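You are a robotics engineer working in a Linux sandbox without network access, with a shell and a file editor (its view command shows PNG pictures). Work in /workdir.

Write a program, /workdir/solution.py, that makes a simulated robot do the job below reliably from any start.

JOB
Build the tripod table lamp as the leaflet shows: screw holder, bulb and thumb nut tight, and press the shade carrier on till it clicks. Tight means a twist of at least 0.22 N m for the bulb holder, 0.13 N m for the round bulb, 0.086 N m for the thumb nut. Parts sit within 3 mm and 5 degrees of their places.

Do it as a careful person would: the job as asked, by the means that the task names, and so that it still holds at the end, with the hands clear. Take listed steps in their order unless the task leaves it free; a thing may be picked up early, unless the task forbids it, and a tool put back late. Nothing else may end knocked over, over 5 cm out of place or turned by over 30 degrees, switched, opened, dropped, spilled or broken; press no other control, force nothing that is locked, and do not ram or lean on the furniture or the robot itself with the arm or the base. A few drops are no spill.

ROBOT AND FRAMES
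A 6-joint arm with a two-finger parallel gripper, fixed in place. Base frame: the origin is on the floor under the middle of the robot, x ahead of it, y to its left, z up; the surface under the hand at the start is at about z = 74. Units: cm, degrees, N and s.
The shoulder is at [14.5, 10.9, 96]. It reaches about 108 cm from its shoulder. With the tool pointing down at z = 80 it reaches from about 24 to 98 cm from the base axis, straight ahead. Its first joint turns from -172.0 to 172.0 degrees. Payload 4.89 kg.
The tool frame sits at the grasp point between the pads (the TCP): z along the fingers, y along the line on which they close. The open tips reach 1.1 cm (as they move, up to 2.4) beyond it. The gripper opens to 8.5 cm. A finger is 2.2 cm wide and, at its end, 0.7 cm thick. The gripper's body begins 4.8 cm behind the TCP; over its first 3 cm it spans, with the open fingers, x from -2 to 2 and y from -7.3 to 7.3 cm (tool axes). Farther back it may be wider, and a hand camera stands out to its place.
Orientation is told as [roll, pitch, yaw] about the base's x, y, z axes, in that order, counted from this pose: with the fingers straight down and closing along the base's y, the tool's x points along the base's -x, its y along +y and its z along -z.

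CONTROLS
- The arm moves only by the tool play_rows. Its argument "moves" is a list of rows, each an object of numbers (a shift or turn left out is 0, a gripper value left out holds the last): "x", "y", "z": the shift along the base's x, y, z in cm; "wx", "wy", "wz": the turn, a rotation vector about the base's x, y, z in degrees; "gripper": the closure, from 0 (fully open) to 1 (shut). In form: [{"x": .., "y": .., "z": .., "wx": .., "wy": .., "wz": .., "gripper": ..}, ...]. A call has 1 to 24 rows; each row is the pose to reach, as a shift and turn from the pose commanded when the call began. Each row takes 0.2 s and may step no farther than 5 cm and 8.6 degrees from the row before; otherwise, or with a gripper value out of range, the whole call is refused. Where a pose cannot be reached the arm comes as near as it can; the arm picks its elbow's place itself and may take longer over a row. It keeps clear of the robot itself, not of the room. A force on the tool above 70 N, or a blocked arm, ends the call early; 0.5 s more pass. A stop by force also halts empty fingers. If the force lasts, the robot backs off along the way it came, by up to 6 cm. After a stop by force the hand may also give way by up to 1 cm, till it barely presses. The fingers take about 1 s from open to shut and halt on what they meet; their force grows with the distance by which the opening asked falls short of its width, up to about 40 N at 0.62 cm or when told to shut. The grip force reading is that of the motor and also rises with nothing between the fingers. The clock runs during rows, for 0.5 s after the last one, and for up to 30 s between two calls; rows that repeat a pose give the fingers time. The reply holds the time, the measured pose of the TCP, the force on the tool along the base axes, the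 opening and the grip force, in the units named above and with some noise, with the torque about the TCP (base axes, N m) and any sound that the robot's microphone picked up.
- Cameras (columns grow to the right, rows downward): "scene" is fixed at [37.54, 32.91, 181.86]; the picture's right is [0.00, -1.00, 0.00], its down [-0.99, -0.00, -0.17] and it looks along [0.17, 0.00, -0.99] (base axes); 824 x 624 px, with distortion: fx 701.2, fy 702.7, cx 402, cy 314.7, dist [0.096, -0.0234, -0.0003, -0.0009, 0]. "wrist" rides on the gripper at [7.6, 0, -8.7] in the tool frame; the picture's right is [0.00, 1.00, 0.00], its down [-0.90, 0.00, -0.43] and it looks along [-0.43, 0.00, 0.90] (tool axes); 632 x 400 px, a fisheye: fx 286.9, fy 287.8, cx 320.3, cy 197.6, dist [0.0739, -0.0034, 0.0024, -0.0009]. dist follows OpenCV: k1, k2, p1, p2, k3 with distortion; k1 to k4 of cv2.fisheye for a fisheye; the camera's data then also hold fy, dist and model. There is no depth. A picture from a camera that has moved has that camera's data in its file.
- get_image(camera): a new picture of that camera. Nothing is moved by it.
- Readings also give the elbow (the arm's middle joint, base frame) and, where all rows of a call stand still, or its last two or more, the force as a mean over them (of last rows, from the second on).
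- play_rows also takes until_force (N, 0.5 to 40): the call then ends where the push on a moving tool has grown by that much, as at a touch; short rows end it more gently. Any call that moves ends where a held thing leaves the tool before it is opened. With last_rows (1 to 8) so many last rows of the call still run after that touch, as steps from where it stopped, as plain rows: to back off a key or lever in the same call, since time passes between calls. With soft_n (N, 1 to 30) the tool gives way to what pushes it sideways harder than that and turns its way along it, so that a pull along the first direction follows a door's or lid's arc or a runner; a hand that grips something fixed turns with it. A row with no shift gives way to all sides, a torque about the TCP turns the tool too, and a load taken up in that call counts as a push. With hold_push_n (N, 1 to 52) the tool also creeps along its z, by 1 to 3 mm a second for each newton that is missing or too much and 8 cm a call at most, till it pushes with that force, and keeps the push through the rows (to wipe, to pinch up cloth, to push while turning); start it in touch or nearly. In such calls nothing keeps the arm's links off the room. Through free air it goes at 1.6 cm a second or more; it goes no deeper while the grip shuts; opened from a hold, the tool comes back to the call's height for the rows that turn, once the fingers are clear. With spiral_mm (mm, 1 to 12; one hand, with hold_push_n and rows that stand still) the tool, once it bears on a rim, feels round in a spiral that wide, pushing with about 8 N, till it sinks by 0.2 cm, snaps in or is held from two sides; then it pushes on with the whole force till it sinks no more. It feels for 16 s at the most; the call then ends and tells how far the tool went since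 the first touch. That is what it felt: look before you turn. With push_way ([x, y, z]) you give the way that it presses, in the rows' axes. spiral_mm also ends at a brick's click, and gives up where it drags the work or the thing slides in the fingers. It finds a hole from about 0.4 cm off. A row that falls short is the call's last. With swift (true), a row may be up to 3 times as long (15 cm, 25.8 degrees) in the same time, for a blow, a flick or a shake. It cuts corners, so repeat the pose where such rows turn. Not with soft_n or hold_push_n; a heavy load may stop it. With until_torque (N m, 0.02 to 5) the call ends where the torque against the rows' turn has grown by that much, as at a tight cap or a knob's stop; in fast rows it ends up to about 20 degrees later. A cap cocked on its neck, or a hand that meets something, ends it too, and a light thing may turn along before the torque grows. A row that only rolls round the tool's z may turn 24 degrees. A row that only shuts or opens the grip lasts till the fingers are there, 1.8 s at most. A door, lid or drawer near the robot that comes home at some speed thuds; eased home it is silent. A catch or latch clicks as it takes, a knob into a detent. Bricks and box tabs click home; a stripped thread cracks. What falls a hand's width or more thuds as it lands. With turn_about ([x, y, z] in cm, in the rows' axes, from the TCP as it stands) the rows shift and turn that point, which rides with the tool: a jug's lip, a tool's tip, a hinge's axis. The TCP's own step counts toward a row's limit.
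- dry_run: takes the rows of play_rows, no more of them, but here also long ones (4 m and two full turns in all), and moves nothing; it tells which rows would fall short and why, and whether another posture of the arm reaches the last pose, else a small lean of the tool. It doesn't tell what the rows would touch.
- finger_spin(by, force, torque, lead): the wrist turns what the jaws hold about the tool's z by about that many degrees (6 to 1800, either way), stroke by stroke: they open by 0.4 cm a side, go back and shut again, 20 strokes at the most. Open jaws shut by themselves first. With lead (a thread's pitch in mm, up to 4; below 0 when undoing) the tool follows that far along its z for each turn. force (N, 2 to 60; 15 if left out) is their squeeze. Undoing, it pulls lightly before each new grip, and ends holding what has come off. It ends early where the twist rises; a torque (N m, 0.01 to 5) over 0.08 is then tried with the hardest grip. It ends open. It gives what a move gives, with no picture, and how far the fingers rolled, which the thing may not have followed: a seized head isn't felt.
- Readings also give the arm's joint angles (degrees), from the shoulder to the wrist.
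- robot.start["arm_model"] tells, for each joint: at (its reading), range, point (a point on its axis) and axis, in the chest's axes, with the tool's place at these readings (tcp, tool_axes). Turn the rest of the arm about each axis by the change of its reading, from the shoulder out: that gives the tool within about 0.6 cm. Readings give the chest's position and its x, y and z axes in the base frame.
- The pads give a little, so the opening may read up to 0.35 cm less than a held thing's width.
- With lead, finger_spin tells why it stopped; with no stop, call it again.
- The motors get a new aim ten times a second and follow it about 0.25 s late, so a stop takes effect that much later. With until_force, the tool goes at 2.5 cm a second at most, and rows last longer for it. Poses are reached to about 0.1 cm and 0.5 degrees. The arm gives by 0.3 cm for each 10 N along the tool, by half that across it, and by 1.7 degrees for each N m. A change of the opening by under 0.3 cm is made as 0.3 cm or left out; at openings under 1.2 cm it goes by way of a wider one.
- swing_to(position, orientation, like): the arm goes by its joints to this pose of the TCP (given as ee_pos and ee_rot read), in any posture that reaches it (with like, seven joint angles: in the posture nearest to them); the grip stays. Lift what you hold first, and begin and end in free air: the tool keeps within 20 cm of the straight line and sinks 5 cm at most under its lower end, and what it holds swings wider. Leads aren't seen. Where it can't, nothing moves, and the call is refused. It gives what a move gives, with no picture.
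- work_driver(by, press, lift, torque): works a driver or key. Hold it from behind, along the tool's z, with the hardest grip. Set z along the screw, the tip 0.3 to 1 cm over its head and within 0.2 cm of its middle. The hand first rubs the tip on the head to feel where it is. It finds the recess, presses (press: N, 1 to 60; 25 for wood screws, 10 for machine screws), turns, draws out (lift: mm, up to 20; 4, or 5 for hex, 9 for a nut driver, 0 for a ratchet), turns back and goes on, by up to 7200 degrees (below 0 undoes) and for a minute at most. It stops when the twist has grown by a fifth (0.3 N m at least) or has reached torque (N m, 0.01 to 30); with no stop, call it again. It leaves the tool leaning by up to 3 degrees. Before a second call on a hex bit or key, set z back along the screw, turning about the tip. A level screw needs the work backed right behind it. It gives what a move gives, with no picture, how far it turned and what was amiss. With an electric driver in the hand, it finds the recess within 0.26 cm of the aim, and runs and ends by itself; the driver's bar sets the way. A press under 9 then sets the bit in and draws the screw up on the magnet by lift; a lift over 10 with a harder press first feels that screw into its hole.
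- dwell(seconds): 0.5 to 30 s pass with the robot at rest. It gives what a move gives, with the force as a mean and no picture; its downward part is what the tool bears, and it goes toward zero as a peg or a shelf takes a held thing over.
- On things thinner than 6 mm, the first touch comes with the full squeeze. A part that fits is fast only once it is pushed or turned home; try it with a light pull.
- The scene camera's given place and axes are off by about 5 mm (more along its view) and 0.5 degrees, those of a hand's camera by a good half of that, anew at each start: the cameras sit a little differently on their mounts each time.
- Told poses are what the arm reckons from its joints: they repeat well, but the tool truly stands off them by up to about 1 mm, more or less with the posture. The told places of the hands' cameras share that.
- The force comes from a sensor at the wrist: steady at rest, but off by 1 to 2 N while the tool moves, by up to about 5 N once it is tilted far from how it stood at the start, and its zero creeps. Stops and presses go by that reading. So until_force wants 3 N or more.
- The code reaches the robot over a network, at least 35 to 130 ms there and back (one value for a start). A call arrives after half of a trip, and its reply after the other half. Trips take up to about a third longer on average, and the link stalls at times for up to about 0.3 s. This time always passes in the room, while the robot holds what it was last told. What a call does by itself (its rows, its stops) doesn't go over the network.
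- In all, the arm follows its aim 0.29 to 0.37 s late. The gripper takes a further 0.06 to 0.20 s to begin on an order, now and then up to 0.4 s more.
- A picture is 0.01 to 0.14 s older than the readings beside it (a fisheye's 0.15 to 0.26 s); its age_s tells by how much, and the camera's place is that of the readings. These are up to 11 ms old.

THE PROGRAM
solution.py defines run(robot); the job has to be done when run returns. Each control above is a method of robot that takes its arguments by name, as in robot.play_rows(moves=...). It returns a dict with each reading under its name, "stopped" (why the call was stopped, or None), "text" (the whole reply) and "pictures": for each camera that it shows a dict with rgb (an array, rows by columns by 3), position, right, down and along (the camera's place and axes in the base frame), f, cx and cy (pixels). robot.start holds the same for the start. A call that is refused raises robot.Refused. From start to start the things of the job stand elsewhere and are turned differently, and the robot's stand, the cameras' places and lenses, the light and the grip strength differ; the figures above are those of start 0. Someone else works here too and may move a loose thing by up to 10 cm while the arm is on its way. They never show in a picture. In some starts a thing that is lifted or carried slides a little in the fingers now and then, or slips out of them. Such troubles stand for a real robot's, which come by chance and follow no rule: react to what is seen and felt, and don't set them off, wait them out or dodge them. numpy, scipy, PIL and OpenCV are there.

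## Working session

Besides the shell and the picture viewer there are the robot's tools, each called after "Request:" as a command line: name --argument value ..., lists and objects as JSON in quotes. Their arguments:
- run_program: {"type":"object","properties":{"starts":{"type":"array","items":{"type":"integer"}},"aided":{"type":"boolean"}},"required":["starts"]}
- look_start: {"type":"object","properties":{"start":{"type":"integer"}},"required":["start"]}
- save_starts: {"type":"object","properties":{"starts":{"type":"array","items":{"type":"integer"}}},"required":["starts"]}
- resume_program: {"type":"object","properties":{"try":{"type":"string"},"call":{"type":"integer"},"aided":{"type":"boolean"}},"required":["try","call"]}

Start 0 reads:
t: 0.0
ee_pos: [42.84, -11.75, 104.88]
ee_rot: [0.0, 0.0, 0.0]
wrist_force: [0.0, 0.0, 0.0]
ft_torque: [0.0, 0.0, 0.0]
finger_gap: 8.52
grip_force: 0.1
joint angles: [-38.0, -16.7, 0.0, 117.9, 101.2, 90.0, -38.0]
elbow: [-3.21, 8.1, 136.72]
chest position: [-0.0, -0.0, 96.0]
chest axes: [[1.0, 0.0004, 0.0], [-0.0004, 1.0, 0.0], [0.0, 0.0, 1.0]]
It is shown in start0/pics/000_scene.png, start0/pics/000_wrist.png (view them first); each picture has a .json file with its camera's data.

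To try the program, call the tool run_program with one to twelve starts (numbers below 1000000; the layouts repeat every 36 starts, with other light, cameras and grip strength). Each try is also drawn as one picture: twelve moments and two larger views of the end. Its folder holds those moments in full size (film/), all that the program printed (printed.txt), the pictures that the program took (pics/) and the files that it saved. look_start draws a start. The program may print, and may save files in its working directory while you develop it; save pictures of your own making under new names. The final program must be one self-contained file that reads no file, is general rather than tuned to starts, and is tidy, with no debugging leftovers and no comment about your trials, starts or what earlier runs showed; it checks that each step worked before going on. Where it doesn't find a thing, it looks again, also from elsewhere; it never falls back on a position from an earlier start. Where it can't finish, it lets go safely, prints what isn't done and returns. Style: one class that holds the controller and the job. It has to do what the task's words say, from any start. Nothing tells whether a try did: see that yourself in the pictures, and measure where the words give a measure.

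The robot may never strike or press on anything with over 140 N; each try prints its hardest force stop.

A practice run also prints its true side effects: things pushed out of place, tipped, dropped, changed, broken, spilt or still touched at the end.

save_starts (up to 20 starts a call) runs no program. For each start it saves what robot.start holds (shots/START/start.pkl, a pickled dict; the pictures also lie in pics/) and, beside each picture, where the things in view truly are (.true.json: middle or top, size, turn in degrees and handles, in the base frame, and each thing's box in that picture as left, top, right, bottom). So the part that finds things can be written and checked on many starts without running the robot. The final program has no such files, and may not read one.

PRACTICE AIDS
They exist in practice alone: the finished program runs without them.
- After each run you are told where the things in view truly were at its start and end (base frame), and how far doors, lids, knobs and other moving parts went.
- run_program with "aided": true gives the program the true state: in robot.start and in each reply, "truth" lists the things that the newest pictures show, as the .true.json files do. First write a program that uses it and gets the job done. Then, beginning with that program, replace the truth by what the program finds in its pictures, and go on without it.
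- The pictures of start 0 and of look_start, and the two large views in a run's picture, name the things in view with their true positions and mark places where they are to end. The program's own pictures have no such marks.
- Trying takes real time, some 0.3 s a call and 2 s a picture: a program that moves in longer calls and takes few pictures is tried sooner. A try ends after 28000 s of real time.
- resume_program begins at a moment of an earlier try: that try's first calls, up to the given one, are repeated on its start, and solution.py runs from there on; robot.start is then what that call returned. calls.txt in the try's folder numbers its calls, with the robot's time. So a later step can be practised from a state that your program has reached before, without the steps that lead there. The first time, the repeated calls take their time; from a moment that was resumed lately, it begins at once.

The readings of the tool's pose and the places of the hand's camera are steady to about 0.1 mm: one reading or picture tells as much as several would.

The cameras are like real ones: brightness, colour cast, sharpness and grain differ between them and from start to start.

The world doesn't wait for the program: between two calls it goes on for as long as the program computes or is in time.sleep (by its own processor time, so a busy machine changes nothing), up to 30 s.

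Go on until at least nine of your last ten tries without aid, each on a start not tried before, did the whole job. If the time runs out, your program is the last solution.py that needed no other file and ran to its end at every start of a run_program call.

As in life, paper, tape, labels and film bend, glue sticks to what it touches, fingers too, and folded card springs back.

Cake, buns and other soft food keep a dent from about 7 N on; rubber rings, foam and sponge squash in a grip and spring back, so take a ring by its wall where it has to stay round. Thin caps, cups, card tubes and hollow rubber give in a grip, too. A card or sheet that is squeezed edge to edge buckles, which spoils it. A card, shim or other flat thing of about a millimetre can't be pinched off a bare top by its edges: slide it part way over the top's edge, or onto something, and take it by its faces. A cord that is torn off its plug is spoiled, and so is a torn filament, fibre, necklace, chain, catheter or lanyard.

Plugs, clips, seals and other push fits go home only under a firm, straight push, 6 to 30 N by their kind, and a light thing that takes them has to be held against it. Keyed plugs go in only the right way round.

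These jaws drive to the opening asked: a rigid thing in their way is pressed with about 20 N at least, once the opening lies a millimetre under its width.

```bash
cd /workdir; ls -laR . | head -50; cat start0/pics/*.json; nproc; free -g; python3 -c "import numpy, scipy, cv2, PIL; print(numpy.__version__, scipy.__version__, cv2.__version__, PIL.__version__)"; pip list 2>/dev/null
```

```text
.:
total 16
drwxr-xr-x  4 agent agent 4096 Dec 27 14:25 .
drwxr-xr-x 22 root  root  4096 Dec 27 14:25 ..
drwxr-xr-x  2 agent agent 4096 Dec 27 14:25 pics
drwxr-xr-x  3 agent agent 4096 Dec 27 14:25 start0

./pics:
total 8
drwxr-xr-x 2 agent agent 4096 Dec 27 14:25 .
drwxr-xr-x 4 agent agent 4096 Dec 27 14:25 ..

./start0:
total 12
drwxr-xr-x 3 agent agent 4096 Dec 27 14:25 .
drwxr-xr-x 4 agent agent 4096 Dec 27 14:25 ..
drwxr-xr-x 2 agent agent 4096 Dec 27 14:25 pics

./start0/pics:
total 948
drwxr-xr-x 2 agent agent   4096 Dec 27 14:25 .
drwxr-xr-x 3 agent agent   4096 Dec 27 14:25 ..
-rw-r--r-- 1 agent agent    271 Jan  1  1970 000_scene.json
-rw-r--r-- 1 agent agent 641807 Jan  1  1970 000_scene.png
-rw-r--r-- 1 agent agent    267 Jan  1  1970 000_wrist.json
-rw-r--r-- 1 agent agent 307963 Jan  1  1970 000_wrist.png
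{"position": [37.54, 32.91, 181.86], "right": [0.0011, -1.0, 0.0], "down": [-0.9862, -0.001, -0.1656], "along": [0.1656, 0.0002, -0.9862], "f": 701.2, "cx": 402.0, "cy": 314.7, "fy": 702.7, "dist": [0.096, -0.0234, -0.0003, -0.0009, 0], "model": "radial", "age_s": 0.021}{"position": [35.23, -11.66, 113.51], "right": [-0.0011, 1.0, 0.0005], "down": [0.9028, 0.0008, 0.43], "along": [0.43, 0.0009, -0.9028], "f": 286.9, "cx": 320.3, "cy": 197.6, "fy": 287.8, "dist": [0.0739, -0.0034, 0.0024, -0.0009], "model": "fisheye", "age_s": 0.248}2
               total        used        free      shared  buff/cache   available
Mem:               3           0           3           0           0           3
Swap:              0           0           0
2.3.5 1.16.1 4.12.0 12.3.0
```

View /workdir/start0/pics/000_scene.png

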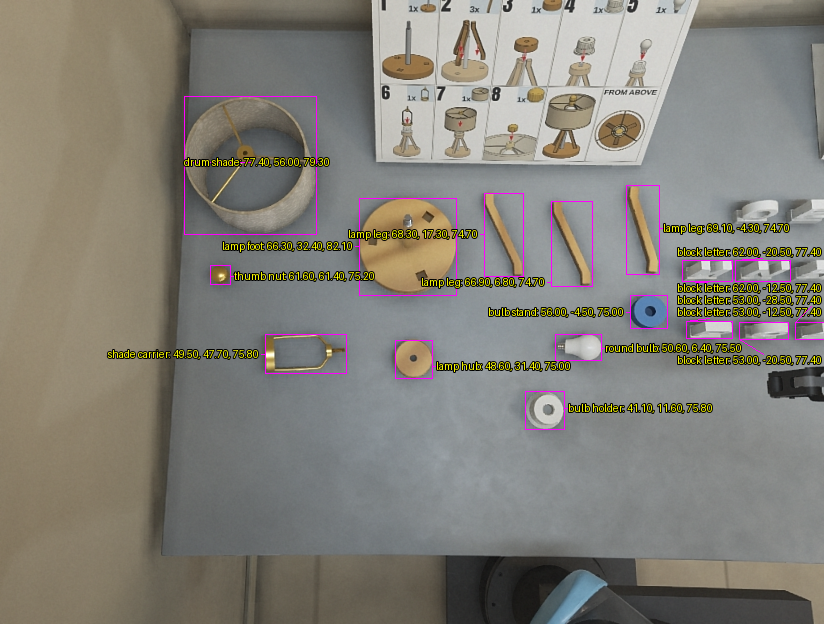

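View /workdir/start0/pics/000_wrist.png

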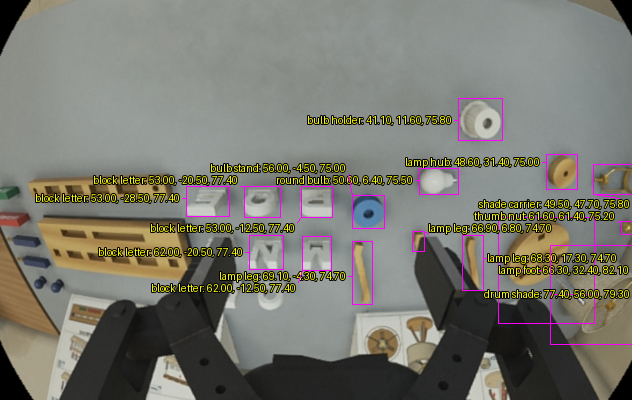

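Request:
save_starts --starts '[0,1,2,3,4,5,6,7,8,9,10,11,12,13,14,15,16,17,18,19]'

```text
shots/0: start.pkl, pics/000_scene.true.json, pics/000_wrist.true.json
shots/1: start.pkl, pics/000_scene.true.json, pics/000_wrist.true.json
shots/2: start.pkl, pics/000_scene.true.json, pics/000_wrist.true.json
shots/3: start.pkl, pics/000_scene.true.json, pics/000_wrist.true.json
shots/4: start.pkl, pics/000_scene.true.json, pics/000_wrist.true.json
shots/5: start.pkl, pics/000_scene.true.json, pics/000_wrist.true.json
shots/6: start.pkl, pics/000_scene.true.json, pics/000_wrist.true.json
shots/7: start.pkl, pics/000_scene.true.json, pics/000_wrist.true.json
shots/8: start.pkl, pics/000_scene.true.json, pics/000_wrist.true.json
shots/9: start.pkl, pics/000_scene.true.json, pics/000_wrist.true.json
shots/10: start.pkl, pics/000_scene.true.json, pics/000_wrist.true.json
shots/11: start.pkl, pics/000_scene.true.json, pics/000_wrist.true.json
shots/12: start.pkl, pics/000_scene.true.json, pics/000_wrist.true.json
shots/13: start.pkl, pics/000_scene.true.json, pics/000_wrist.true.json
shots/14: start.pkl, pics/000_scene.true.json, pics/000_wrist.true.json
shots/15: start.pkl, pics/000_scene.true.json, pics/000_wrist.true.json
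shots/16: start.pkl, pics/000_scene.true.json, pics/000_wrist.true.json
shots/17: start.pkl, pics/000_scene.true.json, pics/000_wrist.true.json
shots/18: start.pkl, pics/000_scene.true.json, pics/000_wrist.true.json
shots/19: start.pkl, pics/000_scene.true.json, pics/000_wrist.true.json
```

```bash
cd /workdir; ls -R shots | head -40; cat shots/0/pics/*.true.json
```

```text
shots:
0
1
10
11
12
13
14
15
16
17
18
19
2
3
4
5
6
7
8
9

shots/0:
pics
start.pkl

shots/0/pics:
000_scene.json
000_scene.png
000_scene.true.json
000_wrist.json
000_wrist.png
000_wrist.true.json

shots/1:
pics
start.pkl

shots/1/pics:
000_scene.json
{"time_s": 0.0, "things": [{"name": "lamp foot", "centre": [66.3, 32.4, 82.1], "size": [15.0, 15.0, 16.2], "yaw": -66.0, "tilt": 0, "foot_top_z": [74.0, 90.2], "box": [359, 198, 456, 295]}, {"name": "lamp leg", "centre": [68.3, 17.3, 74.7], "size": [5.3, 1.5, 13.2], "yaw": -88.0, "tilt": 90, "foot_top_z": [74.0, 75.5], "box": [484, 193, 523, 276]}, {"name": "lamp leg", "centre": [66.9, 6.8, 74.7], "size": [5.3, 1.5, 13.2], "yaw": -90.0, "tilt": 90, "foot_top_z": [74.0, 75.5], "box": [551, 201, 592, 286]}, {"name": "lamp leg", "centre": [69.1, -4.3, 74.7], "size": [5.3, 1.5, 13.2], "yaw": -98.0, "tilt": 90, "foot_top_z": [74.0, 75.5], "box": [626, 185, 659, 274]}, {"name": "lamp hub", "centre": [48.6, 31.4, 75.0], "size": [5.7, 5.7, 2.0], "yaw": -42.0, "tilt": 0, "foot_top_z": [74.0, 76.0], "box": [395, 340, 432, 378]}, {"name": "drum shade", "centre": [77.4, 56.0, 79.3], "size": [17.7, 17.7, 10.6], "yaw": 176.0, "tilt": 0, "foot_top_z": [74.0, 84.6], "box": [184, 96, 316, 234]}, {"name": "bulb holder", "centre": [41.1, 11.6, 75.8], "size": [5.6, 5.6, 3.6], "yaw": 0.0, "tilt": 0, "foot_top_z": [74.0, 77.6], "box": [525, 391, 564, 429]}, {"name": "round bulb",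 "centre": [50.6, 6.4, 75.5], "size": [3.8, 3.8, 6.7], "yaw": 42.0, "tilt": 74, "foot_top_z": [72.3, 78.7], "box": [555, 334, 601, 360]}, {"name": "shade carrier", "centre": [49.5, 47.7, 75.8], "size": [5.6, 5.5, 12.0], "yaw": 8.0, "tilt": 101, "foot_top_z": [71.3, 80.2], "box": [265, 334, 346, 373]}, {"name": "thumb nut", "centre": [61.6, 61.4, 75.2], "size": [2.7, 2.7, 2.4], "yaw": 57.0, "tilt": 0, "foot_top_z": [74.0, 76.4], "box": [210, 265, 230, 284]}, {"name": "block letter", "centre": [53.0, -12.5, 77.4], "size": [4.4, 1.8, 6.9], "yaw": -90.0, "tilt": 0, "foot_top_z": [74.0, 80.9], "box": [686, 321, 732, 338]}, {"name": "block letter", "centre": [53.0, -20.5, 77.4], "size": [4.4, 1.8, 6.9], "yaw": -90.0, "tilt": 0, "foot_top_z": [74.0, 80.9], "box": [739, 322, 788, 339]}, {"name": "bulb stand", "centre": [56.0, -4.5, 75.0], "size": [4.8, 4.8, 2.0], "yaw": -90.0, "tilt": 0, "foot_top_z": [74.0, 76.0], "box": [630, 295, 667, 328]}, {"name": "block letter", "centre": [62.0, -12.5, 77.4], "size": [4.4, 1.8, 6.9], "yaw": -90.0, "tilt": 0, "foot_top_z": [74.0, 80.9], "box": [682, 260, 732, 281]}, {"name": "block letter", "centre": [53.0, -28.5, 77.4], "size": [4.4, 1.8, 6.9], "yaw": -90.0, "tilt": 0, "foot_top_z": [74.0, 80.9], "box": [795, 322, 827, 339]}, {"name": "block letter", "centre": [62.0, -20.5, 77.4], "size": [4.4, 1.8, 6.9], "yaw": -90.0, "tilt": 0, "foot_top_z": [74.0, 80.9], "box": [735, 260, 790, 281]}]}{"time_s": 0.0, "things": [{"name": "lamp foot", "centre": [66.3, 32.4, 82.1], "size": [15.0, 15.0, 16.2], "yaw": -66.0, "tilt": 0, "foot_top_z": [74.0, 90.2], "box": [498, 217, 594, 323]}, {"name": "lamp leg", "centre": [68.3, 17.3, 74.7], "size": [5.3, 1.5, 13.2], "yaw": -88.0, "tilt": 90, "foot_top_z": [74.0, 75.5], "box": [462, 235, 483, 290]}, {"name":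 "lamp leg", "centre": [66.9, 6.8, 74.7], "size": [5.3, 1.5, 13.2], "yaw": -90.0, "tilt": 90, "foot_top_z": [74.0, 75.5], "box": [412, 231, 424, 251]}, {"name": "lamp leg", "centre": [69.1, -4.3, 74.7], "size": [5.3, 1.5, 13.2], "yaw": -98.0, "tilt": 90, "foot_top_z": [74.0, 75.5], "box": [352, 241, 372, 304]}, {"name": "lamp hub", "centre": [48.6, 31.4, 75.0], "size": [5.7, 5.7, 2.0], "yaw": -42.0, "tilt": 0, "foot_top_z": [74.0, 76.0], "box": [546, 154, 577, 189]}, {"name": "drum shade", "centre": [77.4, 56.0, 79.3], "size": [17.7, 17.7, 10.6], "yaw": 176.0, "tilt": 0, "foot_top_z": [74.0, 84.6], "box": [550, 245, 642, 344]}, {"name": "bulb holder", "centre": [41.1, 11.6, 75.8], "size": [5.6, 5.6, 3.6], "yaw": 0.0, "tilt": 0, "foot_top_z": [74.0, 77.6], "box": [458, 98, 502, 140]}, {"name": "round bulb", "centre": [50.6, 6.4, 75.5], "size": [3.8, 3.8, 6.7], "yaw": 42.0, "tilt": 74, "foot_top_z": [72.3, 78.7], "box": [419, 168, 458, 194]}, {"name": "shade carrier", "centre": [49.5, 47.7, 75.8], "size": [5.6, 5.5, 12.0], "yaw": 8.0, "tilt": 101, "foot_top_z": [71.3, 80.2], "box": [593, 164, 645, 194]}, {"name": "thumb nut", "centre": [61.6, 61.4, 75.2], "size": [2.7, 2.7, 2.4], "yaw": 57.0, "tilt": 0, "foot_top_z": [74.0, 76.4], "box": [621, 221, 633, 234]}, {"name": "block letter", "centre": [53.0, -12.5, 77.4], "size": [4.4, 1.8, 6.9], "yaw": -90.0, "tilt": 0, "foot_top_z": [74.0, 80.9], "box": [301, 186, 332, 217]}, {"name": "block letter", "centre": [53.0, -20.5, 77.4], "size": [4.4, 1.8, 6.9], "yaw": -90.0, "tilt": 0, "foot_top_z": [74.0, 80.9], "box": [244, 186, 280, 217]}, {"name": "bulb stand", "centre": [56.0, -4.5, 75.0], "size": [4.8, 4.8, 2.0], "yaw": -90.0, "tilt": 0, "foot_top_z": [74.0, 76.0], "box": [352, 195, 384, 228]}, {"name": "block letter", "centre":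 [62.0, -12.5, 77.4], "size": [4.4, 1.8, 6.9], "yaw": -90.0, "tilt": 0, "foot_top_z": [74.0, 80.9], "box": [302, 236, 331, 270]}, {"name": "block letter", "centre": [53.0, -28.5, 77.4], "size": [4.4, 1.8, 6.9], "yaw": -90.0, "tilt": 0, "foot_top_z": [74.0, 80.9], "box": [186, 186, 229, 216]}, {"name": "block letter", "centre": [62.0, -20.5, 77.4], "size": [4.4, 1.8, 6.9], "yaw": -90.0, "tilt": 0, "foot_top_z": [74.0, 80.9], "box": [249, 235, 283, 269]}]}
```

Request:
save_starts --starts '[20,21,22,23,24,25,26,27,28,29,30,31,32,33,34,35]'

```text
shots/20: start.pkl, pics/000_scene.true.json, pics/000_wrist.true.json
shots/21: start.pkl, pics/000_scene.true.json, pics/000_wrist.true.json
shots/22: start.pkl, pics/000_scene.true.json, pics/000_wrist.true.json
shots/23: start.pkl, pics/000_scene.true.json, pics/000_wrist.true.json
shots/24: start.pkl, pics/000_scene.true.json, pics/000_wrist.true.json
shots/25: start.pkl, pics/000_scene.true.json, pics/000_wrist.true.json
shots/26: start.pkl, pics/000_scene.true.json, pics/000_wrist.true.json
shots/27: start.pkl, pics/000_scene.true.json, pics/000_wrist.true.json
shots/28: start.pkl, pics/000_scene.true.json, pics/000_wrist.true.json
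shots/29: start.pkl, pics/000_scene.true.json, pics/000_wrist.true.json
shots/30: start.pkl, pics/000_scene.true.json, pics/000_wrist.true.json
shots/31: start.pkl, pics/000_scene.true.json, pics/000_wrist.true.json
shots/32: start.pkl, pics/000_scene.true.json, pics/000_wrist.true.json
shots/33: start.pkl, pics/000_scene.true.json, pics/000_wrist.true.json
shots/34: start.pkl, pics/000_scene.true.json, pics/000_wrist.true.json
shots/35: start.pkl, pics/000_scene.true.json, pics/000_wrist.true.json
```

```bash
cd /workdir; mkdir -p tmp; cat > tmp/a.py <<'E'
import pickle, json, numpy as np, cv2
s=pickle.load(open('shots/0/start.pkl','rb'))
for k,v in s.items():
    if k=='pictures':
        for c,p in v.items(): print(c,{a:(b if a!='rgb' else b.shape) for a,b in p.items()})
    else: print(k,repr(v))
ims=[cv2.imread(f'shots/{i}/pics/000_scene.png') for i in range(1,7)]
ims=[cv2.resize(i,(824,624)) for i in ims]
cv2.imwrite('tmp/m.png',np.vstack([np.hstack(ims[:2]),np.hstack(ims[2:4]),np.hstack(ims[4:6])]))
im=cv2.imread('shots/0/pics/000_scene.png')
cv2.imwrite('tmp/leaf.png',cv2.resize(im[0:175,365:705],None,fx=4,fy=4,interpolation=cv2.INTER_CUBIC))
E
python3 tmp/a.py
```

```text
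stopped None
text 't: 0.0\nee_pos: [42.84, -11.75, 104.88]\nee_rot: [0.0, 0.0, 0.0]\nwrist_force: [0.0, 0.0, 0.0]\nft_torque: [0.0, 0.0, 0.0]\nfinger_gap: 8.52\ngrip_force: 0.1\njoint angles: [-38.0, -16.7, 0.0, 117.9, 101.2, 90.0, -38.0]\nelbow: [-3.21, 8.1, 136.72]\nchest position: [-0.0, -0.0, 96.0]\nchest axes: [[1.0, 0.0004, 0.0], [-0.0004, 1.0, 0.0], [0.0, 0.0, 1.0]]'
t 0.0
ee_pos [42.84, -11.75, 104.88]
ee_rot [0.0, 0.0, 0.0]
wrist_force [0.0, 0.0, 0.0]
ft_torque [0.0, 0.0, 0.0]
finger_gap 8.52
grip_force 0.1
joint angles [-38.0, -16.7, 0.0, 117.9, 101.2, 90.0, -38.0]
elbow [-3.21, 8.1, 136.72]
chest position [-0.0, -0.0, 96.0]
chest axes [[1.0, 0.0004, 0.0], [-0.0004, 1.0, 0.0], [0.0, 0.0, 1.0]]
scene {'position': array([ 37.54,  32.91, 181.86]), 'right': array([ 0.0011, -1.    ,  0.    ]), 'down': array([-0.9862, -0.001 , -0.1656]), 'along': array([ 1.656e-01,  2.000e-04, -9.862e-01]), 'f': 701.2, 'cx': 402.0, 'cy': 314.7, 'fy': 702.7, 'dist': array([ 0.096 , -0.0234, -0.0003, -0.0009,  0.    ]), 'model': 'radial', 'age_s': 0.021, 'rgb': (624, 824, 3)}
wrist {'position': array([ 35.23, -11.66, 113.51]), 'right': array([-1.1e-03,  1.0e+00,  5.0e-04]), 'down': array([9.028e-01, 8.000e-04, 4.300e-01]), 'along': array([ 4.300e-01,  9.000e-04, -9.028e-01]), 'f': 286.9, 'cx': 320.3, 'cy': 197.6, 'fy': 287.8, 'dist': array([ 0.0739, -0.0034,  0.0024, -0.0009]), 'model': 'fisheye', 'age_s': 0.248, 'rgb': (400, 632, 3)}
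arm_model {'at': [-37.99, -16.68, 0.0, 117.89, 101.23, 90.0, -37.96], 'range': [[-170.0, 170.0], [-95.0, 112.0], [0.0, 0.0], [2.0, 164.0], [-66.0, 273.0], [-170.0, 170.0], [-175.0, 175.0]], 'point': [[6.0, 0.0, 0.0], [14.5, 10.88, 0.0], [14.5, 10.88, 0.0], [-3.18, 8.06, 40.71], [27.12, -15.61, 33.09], [34.94, -5.6, 33.09], [42.82, -11.76, 23.09]], 'axis': [[0.0, 0.0, 1.0], [0.6156, 0.7881, 0.0], [0.0, 0.0, 0.0], [0.6156, 0.7881, 0.0], [-0.6156, -0.7881, 0.0], [-0.7881, 0.6156, -0.0002], [0.0002, -0.0001, -1.0]], 'slides': [False, False, False, False, False, False, False], 'tcp': [42.83, -11.76, 8.89], 'tool_axes': [[-1.0, 0.0006, -0.0002], [0.0006, 1.0, -0.0001], [0.0002, -0.0001, -1.0]]}
```

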